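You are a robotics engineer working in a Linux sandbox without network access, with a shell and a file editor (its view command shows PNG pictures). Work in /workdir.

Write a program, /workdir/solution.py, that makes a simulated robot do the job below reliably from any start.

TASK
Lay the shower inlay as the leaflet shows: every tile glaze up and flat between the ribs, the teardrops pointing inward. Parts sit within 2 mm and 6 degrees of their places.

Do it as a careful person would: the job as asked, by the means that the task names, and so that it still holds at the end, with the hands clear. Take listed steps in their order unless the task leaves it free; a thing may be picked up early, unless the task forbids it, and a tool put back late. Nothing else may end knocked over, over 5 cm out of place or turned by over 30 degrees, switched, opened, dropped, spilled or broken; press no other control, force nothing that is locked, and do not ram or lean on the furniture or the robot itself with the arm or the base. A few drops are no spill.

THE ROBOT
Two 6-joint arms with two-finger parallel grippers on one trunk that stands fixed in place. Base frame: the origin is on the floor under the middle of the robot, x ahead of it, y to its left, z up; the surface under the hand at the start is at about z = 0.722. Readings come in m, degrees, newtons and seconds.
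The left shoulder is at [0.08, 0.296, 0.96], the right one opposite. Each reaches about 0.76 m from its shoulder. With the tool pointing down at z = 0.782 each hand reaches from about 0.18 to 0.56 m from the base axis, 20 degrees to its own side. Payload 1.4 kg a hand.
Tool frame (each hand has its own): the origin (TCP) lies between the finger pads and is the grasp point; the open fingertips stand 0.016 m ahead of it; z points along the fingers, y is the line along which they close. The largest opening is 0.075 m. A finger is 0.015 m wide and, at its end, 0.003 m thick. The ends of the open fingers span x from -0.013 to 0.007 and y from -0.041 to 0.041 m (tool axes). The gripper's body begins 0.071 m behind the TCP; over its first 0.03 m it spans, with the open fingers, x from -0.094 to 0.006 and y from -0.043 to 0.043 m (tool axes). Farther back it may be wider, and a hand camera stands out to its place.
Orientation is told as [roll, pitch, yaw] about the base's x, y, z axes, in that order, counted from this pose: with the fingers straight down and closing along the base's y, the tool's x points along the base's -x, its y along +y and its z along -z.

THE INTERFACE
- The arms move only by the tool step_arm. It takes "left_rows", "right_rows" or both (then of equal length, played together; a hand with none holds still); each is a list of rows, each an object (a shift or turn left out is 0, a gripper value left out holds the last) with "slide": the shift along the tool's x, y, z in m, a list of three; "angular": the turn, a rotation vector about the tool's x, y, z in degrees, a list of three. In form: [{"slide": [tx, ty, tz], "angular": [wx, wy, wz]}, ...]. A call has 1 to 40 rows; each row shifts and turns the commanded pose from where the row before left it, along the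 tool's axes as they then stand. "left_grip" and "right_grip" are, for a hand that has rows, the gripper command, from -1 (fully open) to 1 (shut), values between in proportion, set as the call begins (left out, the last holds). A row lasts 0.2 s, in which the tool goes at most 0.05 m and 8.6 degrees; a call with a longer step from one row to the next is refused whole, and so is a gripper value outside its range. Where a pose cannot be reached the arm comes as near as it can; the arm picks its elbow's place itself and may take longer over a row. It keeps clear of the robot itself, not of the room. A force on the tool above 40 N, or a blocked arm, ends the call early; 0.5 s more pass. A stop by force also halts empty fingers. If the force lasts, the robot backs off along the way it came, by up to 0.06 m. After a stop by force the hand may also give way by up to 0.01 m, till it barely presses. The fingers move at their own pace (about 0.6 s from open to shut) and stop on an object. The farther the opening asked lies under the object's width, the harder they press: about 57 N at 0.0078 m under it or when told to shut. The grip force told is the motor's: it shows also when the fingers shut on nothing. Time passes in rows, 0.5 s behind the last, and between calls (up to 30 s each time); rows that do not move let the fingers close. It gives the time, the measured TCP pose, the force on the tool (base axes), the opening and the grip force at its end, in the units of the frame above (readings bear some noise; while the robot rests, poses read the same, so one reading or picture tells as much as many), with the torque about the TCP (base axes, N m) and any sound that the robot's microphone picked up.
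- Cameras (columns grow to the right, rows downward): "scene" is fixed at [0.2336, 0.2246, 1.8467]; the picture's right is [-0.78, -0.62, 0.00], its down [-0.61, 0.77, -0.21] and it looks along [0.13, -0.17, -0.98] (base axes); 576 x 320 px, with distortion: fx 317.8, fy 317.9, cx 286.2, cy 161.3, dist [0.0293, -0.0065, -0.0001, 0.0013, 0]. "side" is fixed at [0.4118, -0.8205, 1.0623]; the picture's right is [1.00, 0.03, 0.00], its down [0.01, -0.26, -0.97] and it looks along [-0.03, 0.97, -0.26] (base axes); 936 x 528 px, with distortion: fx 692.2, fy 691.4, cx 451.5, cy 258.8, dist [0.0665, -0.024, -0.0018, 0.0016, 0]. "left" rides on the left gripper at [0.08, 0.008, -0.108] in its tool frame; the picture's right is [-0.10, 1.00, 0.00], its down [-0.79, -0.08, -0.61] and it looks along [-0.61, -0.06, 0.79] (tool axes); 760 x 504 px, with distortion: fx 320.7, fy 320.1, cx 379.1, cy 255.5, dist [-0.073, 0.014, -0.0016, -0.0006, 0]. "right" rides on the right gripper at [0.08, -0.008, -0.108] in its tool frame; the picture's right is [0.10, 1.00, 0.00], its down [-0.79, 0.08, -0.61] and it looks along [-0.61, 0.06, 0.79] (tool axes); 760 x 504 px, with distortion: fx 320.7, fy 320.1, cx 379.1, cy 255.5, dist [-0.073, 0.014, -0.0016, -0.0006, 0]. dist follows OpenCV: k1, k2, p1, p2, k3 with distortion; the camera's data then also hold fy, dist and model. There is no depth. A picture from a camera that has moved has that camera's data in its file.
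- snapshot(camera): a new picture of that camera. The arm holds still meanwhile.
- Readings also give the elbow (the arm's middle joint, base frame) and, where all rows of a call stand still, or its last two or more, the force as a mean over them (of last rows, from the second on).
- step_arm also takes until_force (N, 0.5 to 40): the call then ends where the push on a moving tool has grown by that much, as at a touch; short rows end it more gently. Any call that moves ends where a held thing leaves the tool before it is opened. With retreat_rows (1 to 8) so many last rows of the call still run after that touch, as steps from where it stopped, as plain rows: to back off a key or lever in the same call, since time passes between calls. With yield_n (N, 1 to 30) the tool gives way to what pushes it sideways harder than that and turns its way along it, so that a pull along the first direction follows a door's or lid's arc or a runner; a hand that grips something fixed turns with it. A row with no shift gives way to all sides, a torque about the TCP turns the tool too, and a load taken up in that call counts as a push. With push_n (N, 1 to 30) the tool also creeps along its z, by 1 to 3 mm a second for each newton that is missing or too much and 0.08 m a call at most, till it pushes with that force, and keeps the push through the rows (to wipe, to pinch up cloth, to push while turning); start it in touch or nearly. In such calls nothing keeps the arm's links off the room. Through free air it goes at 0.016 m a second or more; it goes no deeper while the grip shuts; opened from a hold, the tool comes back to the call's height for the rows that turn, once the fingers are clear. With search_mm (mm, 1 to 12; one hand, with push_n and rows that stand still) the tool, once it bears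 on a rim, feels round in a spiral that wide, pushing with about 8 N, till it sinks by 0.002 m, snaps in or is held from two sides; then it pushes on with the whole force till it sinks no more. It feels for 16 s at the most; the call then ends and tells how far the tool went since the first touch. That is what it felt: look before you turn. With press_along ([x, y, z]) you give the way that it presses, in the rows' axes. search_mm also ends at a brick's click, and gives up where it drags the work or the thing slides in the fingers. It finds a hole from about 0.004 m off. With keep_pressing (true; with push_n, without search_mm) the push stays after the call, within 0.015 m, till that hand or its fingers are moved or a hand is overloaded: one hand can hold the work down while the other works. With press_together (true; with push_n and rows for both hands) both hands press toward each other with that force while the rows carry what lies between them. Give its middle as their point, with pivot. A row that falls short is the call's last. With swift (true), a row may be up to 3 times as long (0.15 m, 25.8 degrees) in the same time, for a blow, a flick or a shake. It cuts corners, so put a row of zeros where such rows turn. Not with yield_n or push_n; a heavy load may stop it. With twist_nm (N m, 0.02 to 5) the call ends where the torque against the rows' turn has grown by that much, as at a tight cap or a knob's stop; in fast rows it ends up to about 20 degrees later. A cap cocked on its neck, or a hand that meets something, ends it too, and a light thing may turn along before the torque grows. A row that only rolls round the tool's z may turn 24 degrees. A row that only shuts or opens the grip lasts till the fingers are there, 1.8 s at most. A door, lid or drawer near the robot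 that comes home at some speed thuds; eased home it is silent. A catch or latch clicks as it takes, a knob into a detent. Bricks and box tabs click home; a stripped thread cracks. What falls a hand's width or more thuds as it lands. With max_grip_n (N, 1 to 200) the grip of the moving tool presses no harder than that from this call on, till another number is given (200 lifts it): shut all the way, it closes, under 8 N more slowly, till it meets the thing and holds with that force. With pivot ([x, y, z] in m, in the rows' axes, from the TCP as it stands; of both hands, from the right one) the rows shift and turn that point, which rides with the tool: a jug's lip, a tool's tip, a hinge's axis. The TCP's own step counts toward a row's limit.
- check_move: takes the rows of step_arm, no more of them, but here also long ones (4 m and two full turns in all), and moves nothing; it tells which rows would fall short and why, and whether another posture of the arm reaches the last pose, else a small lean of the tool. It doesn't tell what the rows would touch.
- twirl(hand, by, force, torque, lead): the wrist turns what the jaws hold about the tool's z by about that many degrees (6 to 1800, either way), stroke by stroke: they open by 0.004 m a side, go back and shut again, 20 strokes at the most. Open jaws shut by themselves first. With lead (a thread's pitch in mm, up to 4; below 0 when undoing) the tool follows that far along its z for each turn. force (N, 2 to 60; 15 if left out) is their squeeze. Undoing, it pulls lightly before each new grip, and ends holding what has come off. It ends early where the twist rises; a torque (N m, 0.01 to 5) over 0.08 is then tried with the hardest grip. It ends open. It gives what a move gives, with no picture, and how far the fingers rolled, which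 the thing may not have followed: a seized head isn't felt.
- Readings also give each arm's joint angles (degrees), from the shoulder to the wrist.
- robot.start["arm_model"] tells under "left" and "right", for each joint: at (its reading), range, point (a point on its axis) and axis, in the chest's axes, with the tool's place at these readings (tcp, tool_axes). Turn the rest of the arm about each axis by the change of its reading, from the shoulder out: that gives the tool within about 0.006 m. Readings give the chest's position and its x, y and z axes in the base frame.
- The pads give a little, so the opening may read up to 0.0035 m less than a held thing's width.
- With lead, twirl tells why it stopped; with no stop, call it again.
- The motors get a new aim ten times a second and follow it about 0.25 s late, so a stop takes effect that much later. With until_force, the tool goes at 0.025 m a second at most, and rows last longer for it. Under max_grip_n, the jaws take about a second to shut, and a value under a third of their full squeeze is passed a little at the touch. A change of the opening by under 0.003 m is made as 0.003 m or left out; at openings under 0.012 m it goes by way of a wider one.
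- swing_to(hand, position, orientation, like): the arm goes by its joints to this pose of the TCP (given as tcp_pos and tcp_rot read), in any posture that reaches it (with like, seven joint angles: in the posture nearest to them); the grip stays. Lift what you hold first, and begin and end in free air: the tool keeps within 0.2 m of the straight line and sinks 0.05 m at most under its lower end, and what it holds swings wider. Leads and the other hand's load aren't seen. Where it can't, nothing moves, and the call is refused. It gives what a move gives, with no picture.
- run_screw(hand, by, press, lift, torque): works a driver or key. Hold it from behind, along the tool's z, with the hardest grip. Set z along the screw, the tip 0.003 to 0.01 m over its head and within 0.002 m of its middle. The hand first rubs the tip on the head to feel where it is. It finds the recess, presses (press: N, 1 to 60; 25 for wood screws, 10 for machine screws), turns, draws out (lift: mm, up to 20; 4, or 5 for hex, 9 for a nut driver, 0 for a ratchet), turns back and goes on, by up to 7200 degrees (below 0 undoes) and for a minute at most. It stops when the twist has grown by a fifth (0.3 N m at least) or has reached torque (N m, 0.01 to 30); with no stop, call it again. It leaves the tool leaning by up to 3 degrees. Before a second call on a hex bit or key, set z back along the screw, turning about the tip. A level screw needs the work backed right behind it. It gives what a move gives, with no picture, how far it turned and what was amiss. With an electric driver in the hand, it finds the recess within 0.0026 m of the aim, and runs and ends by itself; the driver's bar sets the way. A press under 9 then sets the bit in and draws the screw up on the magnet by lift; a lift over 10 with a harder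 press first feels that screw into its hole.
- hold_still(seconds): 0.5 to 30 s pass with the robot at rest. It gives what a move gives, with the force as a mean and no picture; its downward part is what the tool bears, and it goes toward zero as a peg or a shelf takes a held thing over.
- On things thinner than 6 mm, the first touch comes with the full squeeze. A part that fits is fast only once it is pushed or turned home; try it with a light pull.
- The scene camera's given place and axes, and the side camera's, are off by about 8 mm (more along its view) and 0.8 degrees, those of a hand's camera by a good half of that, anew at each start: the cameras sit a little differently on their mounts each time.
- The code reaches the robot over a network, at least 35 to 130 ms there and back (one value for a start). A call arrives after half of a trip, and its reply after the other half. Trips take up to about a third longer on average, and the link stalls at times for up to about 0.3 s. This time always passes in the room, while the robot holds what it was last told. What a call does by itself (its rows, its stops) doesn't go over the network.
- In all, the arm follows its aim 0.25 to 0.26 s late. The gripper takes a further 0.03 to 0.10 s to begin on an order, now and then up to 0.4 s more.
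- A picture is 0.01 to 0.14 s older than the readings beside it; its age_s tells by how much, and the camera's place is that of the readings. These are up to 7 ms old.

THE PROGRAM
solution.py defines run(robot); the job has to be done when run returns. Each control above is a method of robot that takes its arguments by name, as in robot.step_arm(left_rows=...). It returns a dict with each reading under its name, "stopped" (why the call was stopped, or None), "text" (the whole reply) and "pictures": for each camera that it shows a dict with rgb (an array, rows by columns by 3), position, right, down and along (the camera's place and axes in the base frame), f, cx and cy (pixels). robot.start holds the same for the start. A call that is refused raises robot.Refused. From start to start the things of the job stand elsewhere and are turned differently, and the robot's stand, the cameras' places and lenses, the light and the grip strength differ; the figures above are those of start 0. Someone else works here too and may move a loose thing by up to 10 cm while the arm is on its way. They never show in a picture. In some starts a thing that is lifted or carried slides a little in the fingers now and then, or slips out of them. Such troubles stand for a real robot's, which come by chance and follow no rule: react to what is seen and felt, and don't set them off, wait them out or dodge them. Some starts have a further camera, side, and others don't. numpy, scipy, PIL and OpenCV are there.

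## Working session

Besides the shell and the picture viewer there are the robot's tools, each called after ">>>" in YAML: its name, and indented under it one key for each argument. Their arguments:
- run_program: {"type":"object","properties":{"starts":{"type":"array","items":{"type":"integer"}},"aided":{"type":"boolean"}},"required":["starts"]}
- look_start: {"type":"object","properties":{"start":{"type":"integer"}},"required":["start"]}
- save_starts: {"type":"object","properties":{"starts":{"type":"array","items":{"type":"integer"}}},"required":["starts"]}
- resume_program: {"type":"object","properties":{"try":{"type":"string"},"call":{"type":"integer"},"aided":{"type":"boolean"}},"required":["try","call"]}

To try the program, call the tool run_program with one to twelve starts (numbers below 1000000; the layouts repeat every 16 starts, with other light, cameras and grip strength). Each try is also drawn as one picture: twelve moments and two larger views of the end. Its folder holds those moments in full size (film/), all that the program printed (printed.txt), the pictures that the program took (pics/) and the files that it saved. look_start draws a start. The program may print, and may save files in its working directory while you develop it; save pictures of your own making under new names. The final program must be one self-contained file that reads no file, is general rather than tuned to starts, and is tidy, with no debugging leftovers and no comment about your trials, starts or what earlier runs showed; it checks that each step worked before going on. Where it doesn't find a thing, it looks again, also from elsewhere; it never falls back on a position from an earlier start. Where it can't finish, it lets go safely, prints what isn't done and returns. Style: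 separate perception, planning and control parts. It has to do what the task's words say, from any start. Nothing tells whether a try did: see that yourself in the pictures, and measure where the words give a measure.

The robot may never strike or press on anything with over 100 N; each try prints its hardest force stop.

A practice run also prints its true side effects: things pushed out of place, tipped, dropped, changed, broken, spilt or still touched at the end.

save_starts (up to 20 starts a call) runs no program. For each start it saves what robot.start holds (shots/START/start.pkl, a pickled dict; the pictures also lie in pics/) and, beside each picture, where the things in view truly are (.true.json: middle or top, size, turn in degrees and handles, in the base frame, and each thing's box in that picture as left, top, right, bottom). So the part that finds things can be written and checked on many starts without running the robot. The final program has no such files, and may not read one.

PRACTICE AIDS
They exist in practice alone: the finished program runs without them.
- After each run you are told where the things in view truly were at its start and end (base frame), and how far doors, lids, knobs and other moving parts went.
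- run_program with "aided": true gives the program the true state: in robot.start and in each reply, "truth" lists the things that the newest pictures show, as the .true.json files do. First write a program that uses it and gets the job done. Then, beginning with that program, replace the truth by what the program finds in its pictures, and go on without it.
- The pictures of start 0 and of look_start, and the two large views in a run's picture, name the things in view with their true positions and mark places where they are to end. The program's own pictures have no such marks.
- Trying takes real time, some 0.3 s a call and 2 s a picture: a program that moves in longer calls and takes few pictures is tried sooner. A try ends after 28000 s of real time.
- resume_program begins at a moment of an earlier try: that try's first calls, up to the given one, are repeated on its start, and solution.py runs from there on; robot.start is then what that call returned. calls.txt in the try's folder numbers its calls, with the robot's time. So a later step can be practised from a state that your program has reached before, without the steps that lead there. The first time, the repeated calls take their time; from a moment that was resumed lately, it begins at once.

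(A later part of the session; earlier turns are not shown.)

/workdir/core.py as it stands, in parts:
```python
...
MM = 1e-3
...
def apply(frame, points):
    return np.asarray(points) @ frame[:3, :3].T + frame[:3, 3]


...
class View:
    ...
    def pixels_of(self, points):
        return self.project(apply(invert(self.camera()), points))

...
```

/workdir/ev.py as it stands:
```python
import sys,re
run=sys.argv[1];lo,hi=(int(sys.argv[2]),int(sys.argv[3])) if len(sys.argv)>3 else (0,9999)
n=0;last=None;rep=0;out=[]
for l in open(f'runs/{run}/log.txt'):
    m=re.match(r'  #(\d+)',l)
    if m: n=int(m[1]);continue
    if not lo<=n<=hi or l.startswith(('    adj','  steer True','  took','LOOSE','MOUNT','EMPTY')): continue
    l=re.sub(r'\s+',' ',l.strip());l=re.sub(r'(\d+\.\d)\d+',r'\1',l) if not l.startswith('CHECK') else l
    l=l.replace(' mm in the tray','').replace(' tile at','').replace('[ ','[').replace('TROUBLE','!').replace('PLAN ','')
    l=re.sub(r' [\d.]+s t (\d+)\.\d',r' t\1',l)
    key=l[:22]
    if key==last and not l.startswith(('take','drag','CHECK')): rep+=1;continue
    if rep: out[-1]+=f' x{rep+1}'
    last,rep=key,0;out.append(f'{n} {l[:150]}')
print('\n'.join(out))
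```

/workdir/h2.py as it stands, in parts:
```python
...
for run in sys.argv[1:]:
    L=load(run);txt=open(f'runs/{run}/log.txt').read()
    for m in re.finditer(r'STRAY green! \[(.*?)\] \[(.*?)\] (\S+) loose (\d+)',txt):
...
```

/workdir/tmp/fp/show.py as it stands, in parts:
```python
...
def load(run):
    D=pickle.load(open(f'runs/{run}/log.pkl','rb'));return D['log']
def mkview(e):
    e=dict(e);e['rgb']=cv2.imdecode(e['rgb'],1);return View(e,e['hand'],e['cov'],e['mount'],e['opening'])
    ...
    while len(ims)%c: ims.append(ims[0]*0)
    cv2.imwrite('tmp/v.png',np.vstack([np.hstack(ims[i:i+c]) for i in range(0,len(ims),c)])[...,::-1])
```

```bash
cd /workdir; ls runs/028_start50 runs/028_start50/film; for s in 50 51 52 53 54 55 56 57 58 59 60 61; do echo == $s; python ev.py 028_start$s | grep -v ' take \|seated\|END\|INSPECT \[\]' | cut -c1-150; done
```

```text
runs/028_start50:
calls.txt
film
film.png
log.pkl
log.txt
pics
printed.txt
solution.py

runs/028_start50/film:
00_0s.png
01_34s.png
02_84s.png
03_121s.png
04_158s.png
05_215s.png
06_307s.png
07_385s.png
08_488s.png
09_608s.png
10_848s.png
11_957s.png
== 50
12 TRAY 0.3 0.0 -2.9 missing set() looks 13
25 ! the grasp has to be chosen anew
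25 drag green right 6.0 [626.6 -188.1 722. ] [-94.0 -0. 0. ] spot [-55.8 12.3 17.3] att [105.9 -10. -30. ] way [-43.3 -25. ] None t178
26 ! the tile is not where it was
27 drag green right 6.0 [621.8 -192.2 722. ] [-94.3 -0. 0. ] spot [-1.6 11.7 17.3] att [-49.4 10. 30. ] way [-20. 0.] None t198
42 ! the tray is not where it was
42 TRAYMOVE [-39.0 24.7 0.6] [-6.4 0.0 0.1]
119 !! play right stopped in row 7 (right hand): the held thing left the tool; the commanded pose is now the measured one [] [530.9 -98.4 767.2] [-0.1
119 ! the right hand did not get there
238 CHECK black (-28, 57) 16 NOT FILLED 236 3 perched -0.06/0.77 -0.05/1.46 -0.03/2.11 [0.73 0.73 0.68] [1.01 -0.32 0.87] [-2.2 0. 2.11] [0. -11.69 -0
238 drag black left 0.3 [339.7 186.2 736.5] [35.6 -11.6 0. ] spot [-4.1 0. 10. ] att [-22.4 -0. 0. ] way [3.3 2.4 ] black (-28, 57) t866
== 51
10 TRAY 0.3 -0.0 -0.9 missing set() looks 11
21 ! the tile is not where it was
== 52
8 TRAY 0.4 0.1 -2.7 missing set() looks 9
65 !! play right stopped in row 7 (right hand): the held thing left the tool; the commanded pose is now the measured one [] [267.4 -80.8 773.2 ] [0.2 
65 ! the right hand did not get there
128 !! play left stopped in row 5 (left hand): the held thing left the tool; the commanded pose is now the measured one [] [489.8 318.1 774.3] [3.7 -0
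128 ! the left hand did not get there
132 !! play left stopped in row 5 (left hand): the held thing left the tool; the commanded pose is now the measured one [] [297.0 312.4 770.7] [0. 0.1
132 ! the left hand did not get there
221 CHECK black (-28, 57) 16 NOT FILLED 219 3 perched -0.20/1.02 -0.03/1.87 -0.09/2.83 [0.84 0.92 0.81] [0.74 0.5 -0.85] [-2.2 -0. 2.1] [0. -11.67 0. 
221 drag black left 0.3 [377.1 199.5 736.5 ] [42.2 -11.6 -0. ] spot [-4.1 -0. 10. ] att [-17.8 -0. 0. ] way [3.0 2.7] black (-28, 57) t825
== 53
14 TRAY 0.4 -0.0 -1.4 missing set() looks 15
15 ! the tile is not where it was
24 !! play left stopped in row 7 (left hand): the held thing left the tool; the commanded pose is now the measured one [] [505.2 411.3 786.6] [-1.1 -1
24 ! the left hand did not get there
25 STRAY green [84.7 389.7 -12.4 ] [138.2 -0.0 -0. ] 0.8 loose 26
38 drag green right 7.8 [745.1 -310.5 722. ] [-99.5 -0. 0. ] spot [-0.2 11.8 18.0] att [-91.0 -0. 48. ] way [-90. 0.] None t162
131 !! play left stopped in row 4 (left hand): the held thing left the tool; the commanded pose is now the measured one [] [425.1 184.1 773.7] [0.4 -0
131 ! the left hand did not get there
251 INSPECT [19]
== 54
11 TRAY 0.5 0.1 -1.2 missing set() looks 12
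29 drag green right 14.9 [719.4 -148.8 722. ] [-98.0 -0. 0. ] spot [53.7 12.1 17.3] att [113.2 -10. -30. ] way [-60.6 -35. ] None t144
45 !! play right stopped in row 2 (right hand): the force on the tool passed its limit at 40 N (the readings are from after the stop); the commanded p
46 steer False z 2.7 err [2.9 1.9 6.7] [0.1 -0.7 1.2]
46 !! play right stopped in row 6 (right hand): the force on the tool passed its limit at 40 N (the readings are from after the stop); the commanded p
46 ! the tile did not come to its place
62 CHECK green (94, 0) 0 NOT FILLED 60 3 empty -0.15/0.76 -0.31/2.05 -0.42/3.09 [0.8 0.69 0.72] [-0.23 -0. -0.13] [4.5 -0. 4.8] [-0. 2.45 0. ]
134 !! play right stopped in row 5 (right hand): the held thing left the tool; the commanded pose is now the measured one [] [518.9 -44.4 787.0] [-2.9
134 ! the right hand did not get there
168 ! the tray is not where it was
168 TRAYMOVE [-15.6 -51.9 0.3] [-12.7 -0.0 0.2]
212 CHECK blue (57, 86) 10 NOT FILLED 210 3 perched -0.88/0.95 -1.19/1.88 -1.89/3.83 [0.97 0.99 0.99] [0.13 0.9 0.2 ] [-1.56 -1.56 4.82] [-0. -7.23 -7
212 drag blue left 0.7 [561.1 174.8 739.2] [-148.9 -7.2 -7.2] spot [-7.6 -7.6 10. ] att [-13.0 20. 0. ] way [-1.1 -3.8] blue (57, 86) t846
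286 steer False z 6.0 err [-6.5 1.3 -1.3] [-0.7 3.6 0.3 ]
286 ! the tile did not come to its place
301 steer False z 6.0 err [5.0 0.8 4.4] [0.2 2.2 -0.1 ]
301 ! the tile did not come to its place
308 steer False z 6.0 err [4.4 0.4 3.3] [0.2 1.6 0.1]
308 ! the tile did not come to its place
== 55
8 TRAY 0.4 0.0 1.7 missing set() looks 9
29 ! the tile is not where it was
== 56
13 TRAY 0.5 0.0 -1.9 missing set() looks 14
36 drag green left 7.1 [723.6 148.7 722. ] [86.8 -0. 0. ] spot [-0.3 -12.1 17.7] att [-102.7 0. 40. ] way [-77.9 45. ] None t145
58 steer False z 2.2 err [1.1 2. 5.0] [-0.1 0.3 -0.0]
58 ! the tile did not come to its place
172 steer False z 7.5 err [1.4 -0.9 -2.3] [-0.0 -0.1 -0.2]
172 ! the tile did not come to its place
285 INSPECT [15]
== 57
16 TRAY 0.3 0.0 -0.7 missing set() looks 17
== 58
8 TRAY 0.3 0.0 -0.1 missing set() looks 9
216 INSPECT [15, 17]
== 59
10 TRAY 0.4 -0.0 -1.3 missing set() looks 11
223 steer False z 9.0 err [-1.8 -0.1 -0.0] [-0.0 -0.3 0.2]
223 ! the tile did not come to its place
243 CHECK yellow (28, 0) 18 NOT FILLED 241 3 perched -0.68/2.02 -0.83/3.01 -1.22/4.71 [0.7 0.8 1. ] [-0.17 -3. -2.45] [0. -4.5 5. ] [0. 0. -28.32]
243 drag yellow right 0.6 [522.5 -69.9 739.4 ] [43.6 0. -28.3] spot [1.3 -2.5 11.6] att [11.5 10. 15. ] way [-4.1 4.3] yellow (28, 0) t770
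249 CHECK yellow (28, 0) 18 NOT FILLED 247 3 perched -0.39/1.51 -0.43/1.88 -0.50/2.80 [1. 1. 1.] [0.79 -0.75 0.07] [0. -2.2 2.06] [0. 0. -11.44]
249 drag yellow right 0.6 [520.9 -68.2 736.4] [43.6 0. -11.4] spot [1.3 -2.1 11.1] att [11.4 10. 15. ] way [-2.8 2.9] yellow (28, 0) t930
255 CHECK yellow (28, 0) 18 NOT FILLED 253 3 perched -0.45/1.60 -0.55/2.16 -0.67/3.18 [1. 1. 1.] [0.65 -0.36 0.37] [0. -2.2 2.06] [0. 0. -11.44]
255 drag yellow right 0.6 [520.9 -68.2 736.4] [43.6 0. -11.4] spot [1.3 -2.1 11.1] att [11.4 10. 15. ] way [-2.8 2.9] yellow (28, 0) t956
262 INSPECT [16]
== 60
27 TRAY 0.3 -0.0 -2.4 missing set() looks 28
64 ! the tile is not where it was
205 drag black right 3.5 [190.6 -275.6 722. ] [41.9 -0. 0. ] spot [-1.1 5.7 11.3] att [41.5 -10. 30. ] way [25.9 -15. ] None t854
== 61
12 TRAY 0.4 0.0 0.3 missing set() looks 13
12 drag green right 11.5 [730.5 -29.1 722. ] [95.8 -0. 0. ] spot [-55.0 -11.6 18.2] att [-87.4 -0. 55. ] way [-77.9 -45. ] None t103
16 drag green right 11.9 [719.9 -33.6 722. ] [-88.5 -0. 0. ] spot [-0.1 11.6 18.2] att [-83.3 0. 55. ] way [-69.2 -40. ] None t147
23 drag green right 12.1 [714.6 -35.7 722. ] [-88.9 -0. 0. ] spot [-0.1 11.9 18.0] att [-83.3 -0. 48. ] way [-45. -77.9] None t177
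32 drag green right 9.5 [673.5 -97.7 722. ] [88.8 -0. 0. ] spot [-54.4 -12.3 17.3] att [103.2 0. -30. ] way [-45. -77.9] None t210
50 drag green left 11.8 [654.7 159.3 722. ] [-94.3 -0. 0. ] spot [-54.8 12.4 17.3] att [-98.0 -0. 30. ] way [-45. 77.9] None t124
90 steer False z 6.0 err [0.6 1.2 1.7] [-0.2 0.2 0.1]
90 ! the tile did not come to its place
273 INSPECT [15]
```

```bash
cd /workdir && cat > fin.py <<'E'
from show import *
import re
ims=[]
for run in sys.argv[1:]:
    L=load(run);best=None
    txt=open(f'runs/{run}/log.txt').read();tail=txt[txt.rindex('INSPECT'):]
    n=int(re.findall(r'#(\d+)',txt[:txt.rindex('INSPECT')])[-2])
    e=L[n];v=mkview(e)
    u,w=np.meshgrid(np.arange(-120,120,.65),np.arange(-130,130,.65),indexing='ij')
    p=v.pixels_of(apply(e['tray'],np.c_[u.ravel(),w.ravel(),np.full(u.size,10)]*MM)).reshape(*u.shape,2).astype(np.float32)
    im=cv2.remap(v.rgb,p[...,0],p[...,1],cv2.INTER_CUBIC);cv2.putText(im,run[-7:]+('+' if 'PLAN' in tail else ''),(4,14),0,.5,(255,0,255),2);ims.append(im)
while len(ims)%4: ims.append(ims[0]*0)
cv2.imwrite('tmp/v.png',np.vstack([np.hstack(ims[i:i+4]) for i in range(0,len(ims),4)])[...,::-1])
E
python fin.py $(ls runs | grep '^028')
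```

```text
(no output)
```

View /workdir/tmp/v.png

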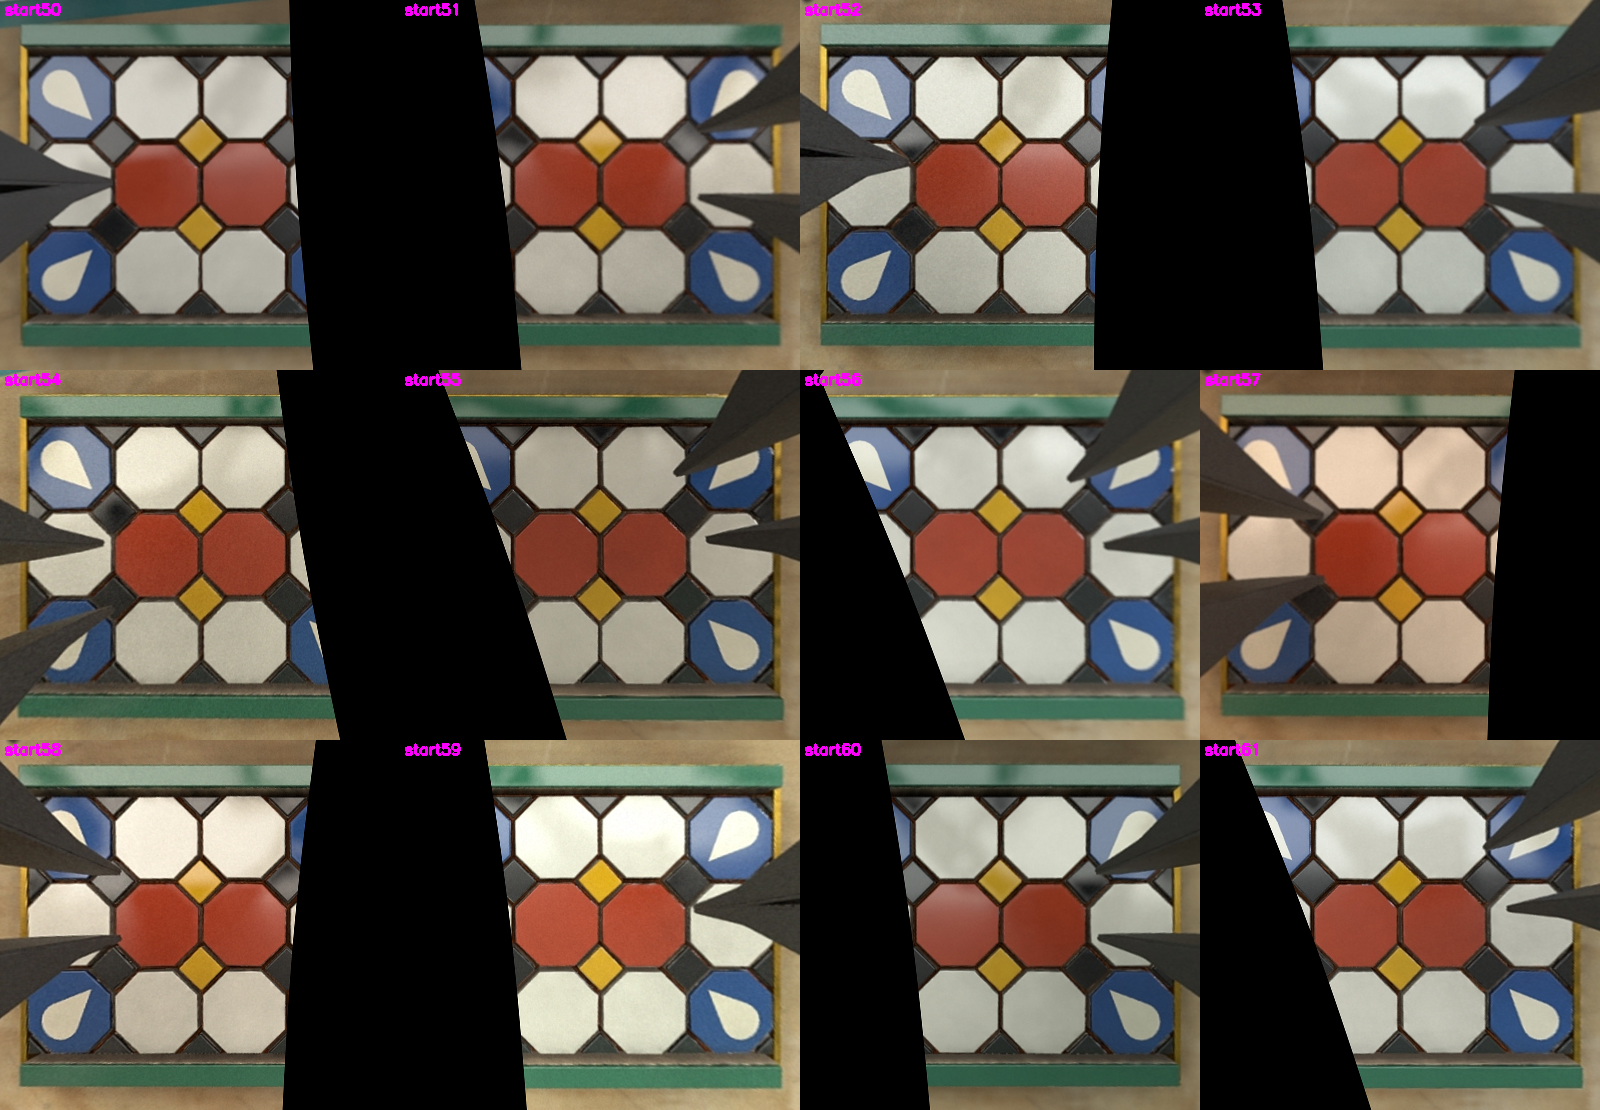

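```bash
cd /workdir && sed -i 's/\[-2\])/[-int(os.environ.get("K",1))])/; s/^import re/import re,os/' fin.py && python fin.py $(ls runs | grep '^028')
```

```text
(no output)
```

View /workdir/tmp/v.png

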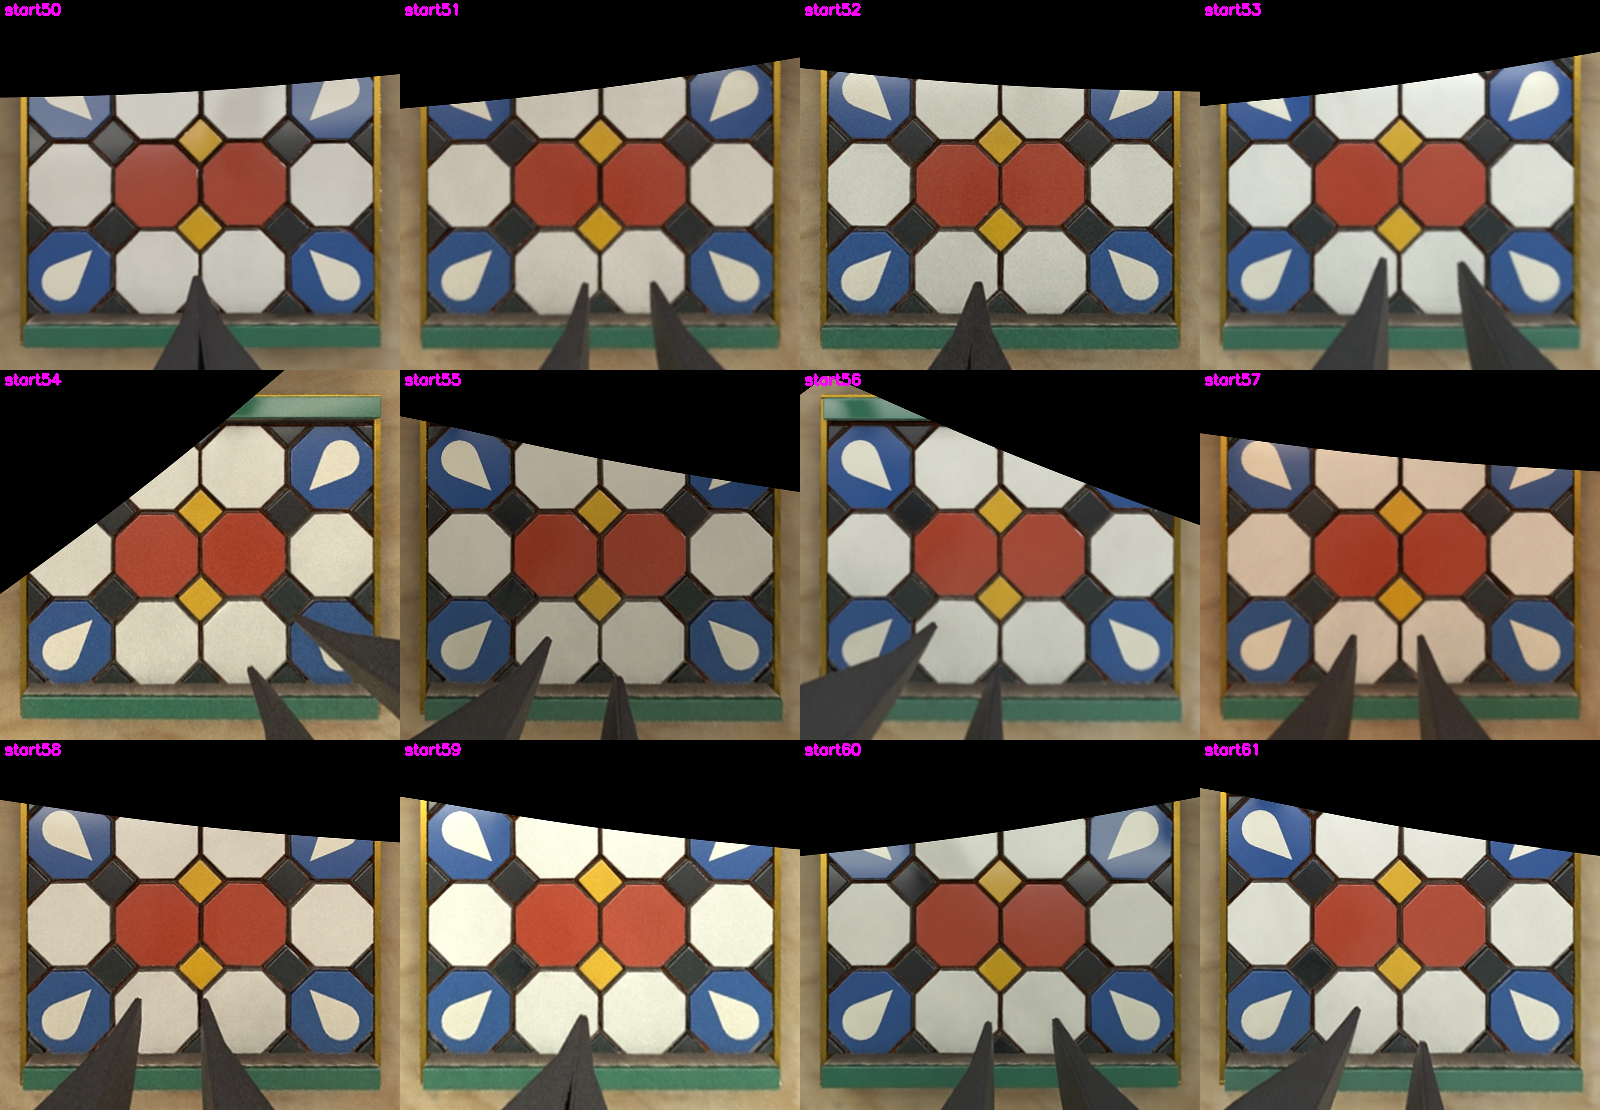

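View /workdir/runs/028_start54/film.png

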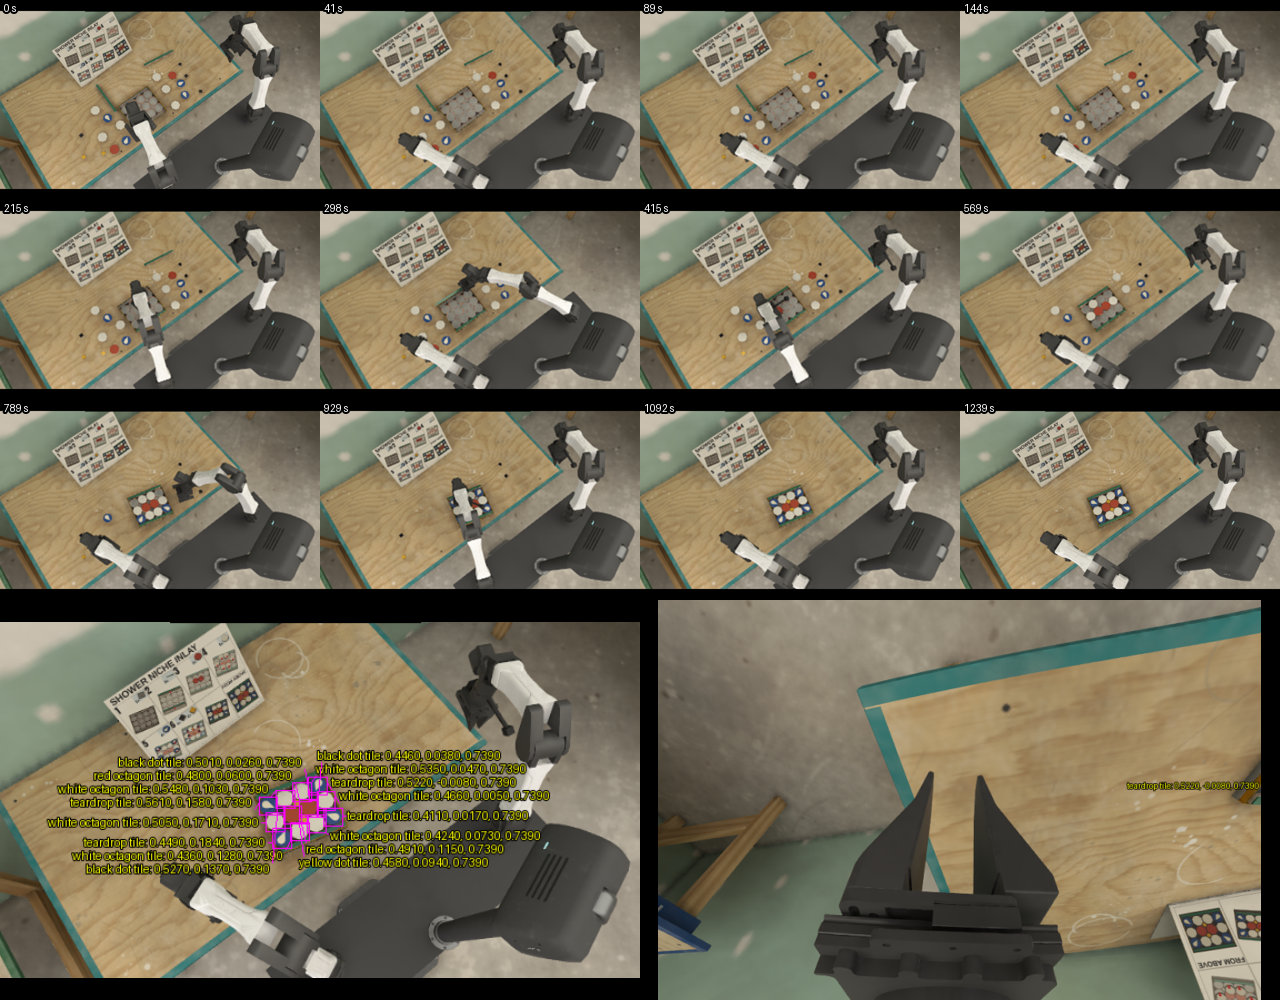

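```bash
cd /workdir && awk '/#40 /,/#75 /' runs/028_start54/log.txt | cut -c1-210 | head -90
```

```text
  #40 r sure11 s1 d[-0.02 -0.2  -0.22  0.17 -1.84 -0.61] z35.8 e29 load 0.87/29 g[ 65.23  -0.08 -53.69][179.94  34.71   0.06] w13.3
  steer True z 14.5 err [ 0.97  0.24 -0.03] [ 0.   -0.44  0.07]
    adjust [-0.   -0.   -0.06  0.09  0.68 -8.98] lag [-3.24 -1.53 -4.95] F [ 1.8 -0.2 -1.6]
  #41 r sure11 s1 d[ 0.01 -0.18 -0.12 -0.17 -0.98 -1.02] z25.4 e29 load 0.80/29 g[ 65.23  -0.08 -53.69][179.94  34.71   0.06] w13.3
  steer True z 5.0 err [ 0.3  -0.59 -0.76] [-0.13 -0.21  0.21]
    adjust [ -0.15  -0.04   0.01   4.34 -12.46  -0.48] lag [-4.04 -1.   -6.7 ] F [ 3.   1.6 -1.1]
    adjust [-0.03 -0.01  0.    0.86 -2.46 -0.09] lag [-4.21  0.19 -6.59] F [ 2.2  1.8 -1.9]
    adjust [-0.03 -0.01  0.    0.86 -2.46 -0.09] lag [-5.34  1.41 -6.2 ] F [ 1.7  2.5 -1.6]
    adjust [-0.03 -0.01  0.    0.86 -2.46 -0.1 ] lag [-6.09  3.41 -5.99] F [-0.4  1.1 -2.1]
  #42 r sure11 s17 d[ 0.05 -0.17  0.17 -2.05  3.   -1.01] z24.3 e32 load 0.71/28 g[ 65.23  -0.08 -53.69][179.94  34.71   0.06] w13.3
  steer True z 4.5 err [ 2.03 -0.38 -1.59] [-0.07 -1.29 -0.36]
    adjust [-4.54 -0.17 -0.14  0.05  0.64 -2.22] lag [-4.16  4.72 -1.81] F [-5.2 -1.9 -1.5]
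  #43 r sure11 s32 d[ 0.17 -0.1   0.23 -3.57  0.84 -0.39] z26.6 e23 load 0.91/29 g[ 65.23  -0.08 -53.69][179.94  34.71   0.06] w13.3
    adjust [-1.04  0.22 -0.54  0.29  0.14 -4.48] lag [-1.09  6.97  0.45] F [-6.1 -1.  -1.3]
  #44 r sure11 s77 WAITED d[-0.08 -0.04  0.11 -4.23 -1.43 -0.05] z24.8 e18 load 0.88/28 g[ 64.63   0.09 -51.83][-179.77   34.33   -0.02] w13.3
    adjust [-0.62  0.41 -1.08  0.61  0.09 -0.31] lag [0.98 8.39 1.25] F [-5.2 -0.9 -2. ]
  #45 r sure11 s119 WAITED d[-0.03  0.17  0.46 -5.57 -0.84 -1.05] z24.3 e15 load 0.92/31 g[ 64.63   0.09 -51.83][-179.77   34.33   -0.02] w13.3
  !! play right stopped in row 2 (right hand): the force on the tool passed its limit at 40 N (the readings are from after the stop); the commanded pose is now the measured one [] [602.43  71.84 765.93] [ 4.6  
    adjust [-0.34  0.57 -0.52  0.34  0.05 -0.17] lag [0. 0. 0.] F [ 4.6  3.4 -1.5]
  #46 r sure11 s9 d[ 0.15 -0.76 -0.2   2.75 -1.07  2.77] z28.5 e15 load 0.85/30 g[ 64.91   0.04 -51.84][-179.92   34.34    0.01] w13.3
  steer False z 2.7 err [2.93 1.96 6.79] [ 0.18 -0.79  1.23]
  !! play right stopped in row 6 (right hand): the force on the tool passed its limit at 40 N (the readings are from after the stop); the commanded pose is now the measured one [] [598.51  66.44 767.06] [ 4.6  
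TROUBLE the tile did not come to its place
  #47 r sure11 s15 d[-0.14 -0.11 -0.14  2.66 -1.08 -1.77] z50.7 e36 load 0.59/32 g[ 64.79  -0.13 -51.91][-179.97   34.65   -0.  ] w13.0
    adjust [  0.31   0.52   0.55  -8.14   2.88 -15.  ] lag [ 2.15 -1.78  3.62] F [ 3.   2.2 -1.8]
  #48 r sure11 s2 d[-0.02 -0.13 -0.1   0.64 -1.95 -1.24] z32.3 e39 load 0.74/22 g[ 64.6   -0.22 -51.94][179.95  34.81   0.  ] w13.0
    adjust [-0.    0.    0.36 -0.59  0.78  2.24] lag [ 1.83 -3.03  2.89] F [ 3.   2.4 -1.9]
  #49 r sure11 s1 d[-0.01 -0.17 -0.1   0.23 -0.88 -0.83] z33.6 e40 load 0.87/28 g[ 63.95  -0.28 -52.05][179.87  35.15   0.06] w13.0
    adjust [ 0.54 -0.08  0.43  0.27  0.94  0.28] lag [ 3.14 -0.94  6.11] F [-3.4 -2.  -1.1]
  #50 r sure11 s1 d[ 0.04 -0.24 -0.04  0.44 -0.43  0.31] z38.2 e39 load 0.88/27 g[ 62.38  -0.38 -50.35][179.84  35.41   0.05] w13.0
    adjust [ 0.    0.    0.06 -0.75  0.07 -3.83] lag [ 3.03 -1.54  6.  ] F [-0.8  0.3 -0.7]
  #51 r sure11 s0 d[ 0.06 -0.2  -0.16  0.45 -0.7  -0.12] z34.3 e39 load 0.80/28 g[ 62.38  -0.38 -50.35][179.84  35.41   0.05] w13.0
  steer True z 15.0 err [0.59 0.07 0.27] [ 0.01  0.35 -0.07]
    adjust [ 0.   -0.    0.05  0.2   0.42 -9.25] lag [ 3.45 -0.19  6.29] F [-1.1 -0.6 -0.3]
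  #52 r sure11 s0 d[-0.   -0.24 -0.12  0.56 -1.04 -0.44] z24.8 e39 load 0.86/28 g[ 62.38  -0.38 -50.35][179.84  35.41   0.05] w13.0
  steer True z 5.5 err [-0.71  0.45 -0.02] [0.05 0.15 0.04]
    adjust [ -0.13  -0.06  -0.01   3.72 -12.85  -0.3 ] lag [1.88 2.92 5.14] F [1.6 0.4 0. ]
    adjust [-0.03 -0.01 -0.    0.75 -2.53 -0.06] lag [1.39 3.7  5.01] F [-0.6  2.8 -1.3]
  #53 r sure11 s12 d[ 0.14 -0.17  0.21 -1.97  2.33 -0.46] z23.5 e42 load 0.78/27 g[ 62.38  -0.38 -50.35][179.84  35.41   0.05] w13.0
    adjust [-1.2  -0.16 -0.63  0.33  0.16 -0.68] lag [0.89 0.85 4.67] F [-5.6 -3.   0.7]
  #54 r sure11 s3 d[ 0.14 -0.15 -0.05  0.27  0.07  0.4 ] z23.6 e40 load 0.82/28 g[ 64.35  -0.55 -50.31][179.85  34.57  -0.09] w13.0
    adjust [-0.    0.   -0.28  0.15  0.01  0.  ] lag [0.71 1.06 4.96] F [-3.3 -2.4  0.6]
  #55 r sure11 s1 d[ 0.08 -0.23 -0.17  0.63 -0.72 -0.36] z23.6 e40 load 0.83/30 g[ 64.35  -0.55 -50.31][179.85  34.57  -0.09] w13.0
    adjust [ 0.   -0.   -0.28  0.15  0.01  0.  ] lag [0.97 0.96 4.56] F [-2.9 -0.3 -1.1]
  #56 r sure11 s1 d[ 0.02 -0.22 -0.06  0.28 -0.4  -0.53] z23.0 e40 load 0.81/29 g[ 64.35  -0.55 -50.31][179.85  34.57  -0.09] w13.0
  steer True z 5.0 err [-0.11 -0.57 -0.98] [ 0.01 -0.46 -0.69]
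    adjust [-3.76 -0.42 -0.11  0.02  0.38 -2.03] lag [-0.38  4.19  8.47] F [ 0.2 -0.6  2.3]
  #57 r sure11 s8 d[ 0.27 -0.18 -0.23  1.44 -1.47  0.23] z25.7 e37 load 0.84/26 g[ 63.31  -0.49 -50.36][179.74  34.76  -0.06] w13.0
    adjust [-1.55 -0.31  0.17 -0.12  0.15 -4.89] lag [-0.46  5.6  10.06] F [-0.1 -1.3  6. ]
  #58 r sure11 s6 d[ 0.25 -0.26 -0.14  1.34 -0.65  0.76] z23.1 e35 load 0.77/27 g[ 64.73  -0.35 -50.3 ][179.77  34.8   -0.04] w13.3
    adjust [ 0.   -0.    0.22 -0.12 -0.   -2.97] lag [-0.38  5.89 12.02] F [-6.5 -6.3  8.2]
  #59 r sure11 s7 d[ 0.14 -0.32 -0.19  1.19 -0.6   1.14] z22.9 e35 load 0.75/25 g[ 64.73  -0.35 -50.3 ][179.77  34.8   -0.04] w13.3
  steer True z 3.2 err [-1.99 -0.21  3.16] [-0.44 -0.24 -0.18]
  #60 r sure11 s6 d[-0.09 -0.3  -0.15  0.82 -2.34 -1.84] z57.0 e38
  #61 r sure11 s10 d[ 0.2  -0.33  0.07  0.7  -2.62 -0.21] z72.2 e39
  #62 r sure11 s34 d[ 0.13 -0.36  0.12  3.44  0.99  0.02] z74.4 e24
CHECK green tile at (94, 0) mm in the tray 0 NOT FILLED 60 3 empty  -0.15/0.76 -0.31/2.05 -0.42/3.09 [0.8  0.69 0.72] [-0.23 -0.   -0.13] [ 4.5 -0.   4.8] [-0.    2.45  0.  ]
PLAN take green left 4.54 [595.67 157.52 739.2 ] [88.76  2.45  0.  ] grasp [180.  15.   8.] [62.4 -0.1  8.5] 27.2 green tile at (94, 0) mm in the tray 2.0s t 218.5
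  #63 l sure11 s44 WAITED d[ 0.2   0.1   0.36 -4.75  1.89 -0.98] z69.8 e16 loose 19 missing 
  #64 l sure11 s26 d[ 0.24  0.12  0.21 -2.88  0.15 -0.18] z42.8 e14
    adjust [ -0.69  -0.25  -0.51   1.18  -1.45 -14.4 ] lag [ 1.61  1.72 -2.47] F [-0.9 -0.2 -0.2]
  #65 l sure11 s2 d[ 0.18  0.18  0.04 -0.6  -1.73 -0.08] z27.8 e17
    adjust [ 0.05  0.22 -0.13 -1.18  1.22  0.42] lag [ 1.2   1.52 -4.18] F [-1.9  0.9 -1. ]
  #66 l sure11 s5 d[ 0.1   0.12  0.03 -0.18 -1.66 -0.64] z26.1 e20
    adjust [-0.03  0.25  0.17 -0.54  0.96  1.59] lag [-0.44  1.57 -4.19] F [ 5.3 -0.5 -0.3]
  #67 l sure11 s5 d[ 0.23  0.4   0.01 -2.59 -1.07 -2.25] z25.6 e17
    adjust [-0.23 -1.    0.22  3.6   0.15  2.87] lag [ 0.53  1.58 -4.43] F [-4.1  0.8  0.4]
  #68 l sure11 s3 d[ 0.1  -0.13  0.07  1.09 -1.02  1.5 ] z32.3 e21
    adjust [ 0.36  1.2   0.02 -4.82  0.07 -3.83] lag [ 0.46  1.85 -3.22] F [ 4.7 -0.9 -0.2]
  #69 l sure11 s6 d[ 0.12  0.15  0.09 -0.85  0.37 -0.73] z27.3 e19
  took 13.5 43.6 grip [ 59.13   0.   -28.77] [180.    15.24  -0.01]
  #70 l sure11 s3 d[ 0.11  0.05  0.07  0.19 -1.39 -0.1 ] z47.7 e25 load 0.96/82 g[ 57.97  -0.05 -26.39][179.9   15.41   0.  ] w13.5
    adjust [-0.7  -0.26 -0.1   0.52 -3.31 -7.79] lag [-0.54  4.2  -4.5 ] F [-0.3  0.4 -1.2]
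  #71 l sure11 s2 d[ 0.16  0.06  0.05 -0.04 -0.81 -0.22] z39.3 e27 load 1.00/59 g[ 57.97  -0.05 -26.39][179.9   15.41   0.  ] w13.5
  steer True z 14.0 err [ 1.04 -0.45 -0.18] [0.01 0.27 0.05]
    adjust [ 0.    0.   -0.03 -0.16 -0.72 -8.85] lag [-0.15  4.02 -3.64] F [-1.5  0.7 -1.5]
  #72 l sure11 s1 d[ 0.13  0.03  0.11  0.16 -0.37  0.17] z31.7 e28 load 0.95/97 g[ 57.97  -0.05 -26.39][179.9   15.41   0.  ] w13.5
    adjust [-0.    0.   -0.04 -0.77 -0.57 -1.17] lag [ 0.35  3.58 -3.47] F [ 0.5 -0.1 -1.1]
  #73 l sure11 s3 d[ 0.12  0.08  0.09  0.06 -0.02 -0.08] z30.7 e28 load 0.88/97 g[ 57.97  -0.05 -26.39][179.9   15.41   0.  ] w13.5
  steer True z 4.5 err [ 0.69 -0.9   0.54] [ 0.1   0.23 -0.12]
    adjust [-0.06  0.02  0.01  4.3   9.97  0.1 ] lag [-0.84  1.9  -3.38] F [-2.4  0.9 -0.6]
    adjust [-0.01  0.    0.    0.98  2.27  0.03] lag [-1.72 -0.05 -3.21] F [-2.5 -1.6 -0.3]
    adjust [-0.01  0.    0.    0.98  2.27  0.03] lag [-2.36 -1.64 -2.74] F [-1.1 -2.8 -0.6]
    adjust [-0.01  0.    0.    0.98  2.27  0.03] lag [-3.3  -3.45 -2.67] F [-2.6 -2.3 -0.5]
  #74 l sure11 s11 d[-0.14  0.08 -0.06 -1.41 -3.9   0.2 ] z31.7 e25 load 0.95/83 g[ 57.97  -0.05 -26.39][179.9   15.41   0.  ] w13.3
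    adjust [ 1.93 -0.42  0.02 -0.08 -0.47 -1.66] lag [-3.39 -3.49 -3.81] F [-2.6 -0.8 -1.3]
  #75 l sure11 s5 d[-0.07  0.16 -0.1  -1.06 -2.38 -0.14] z28.9 e25 load 0.90/66 g[ 57.97  -0.05 -26.39][179.9   15.41   0.  ] w13.3
```

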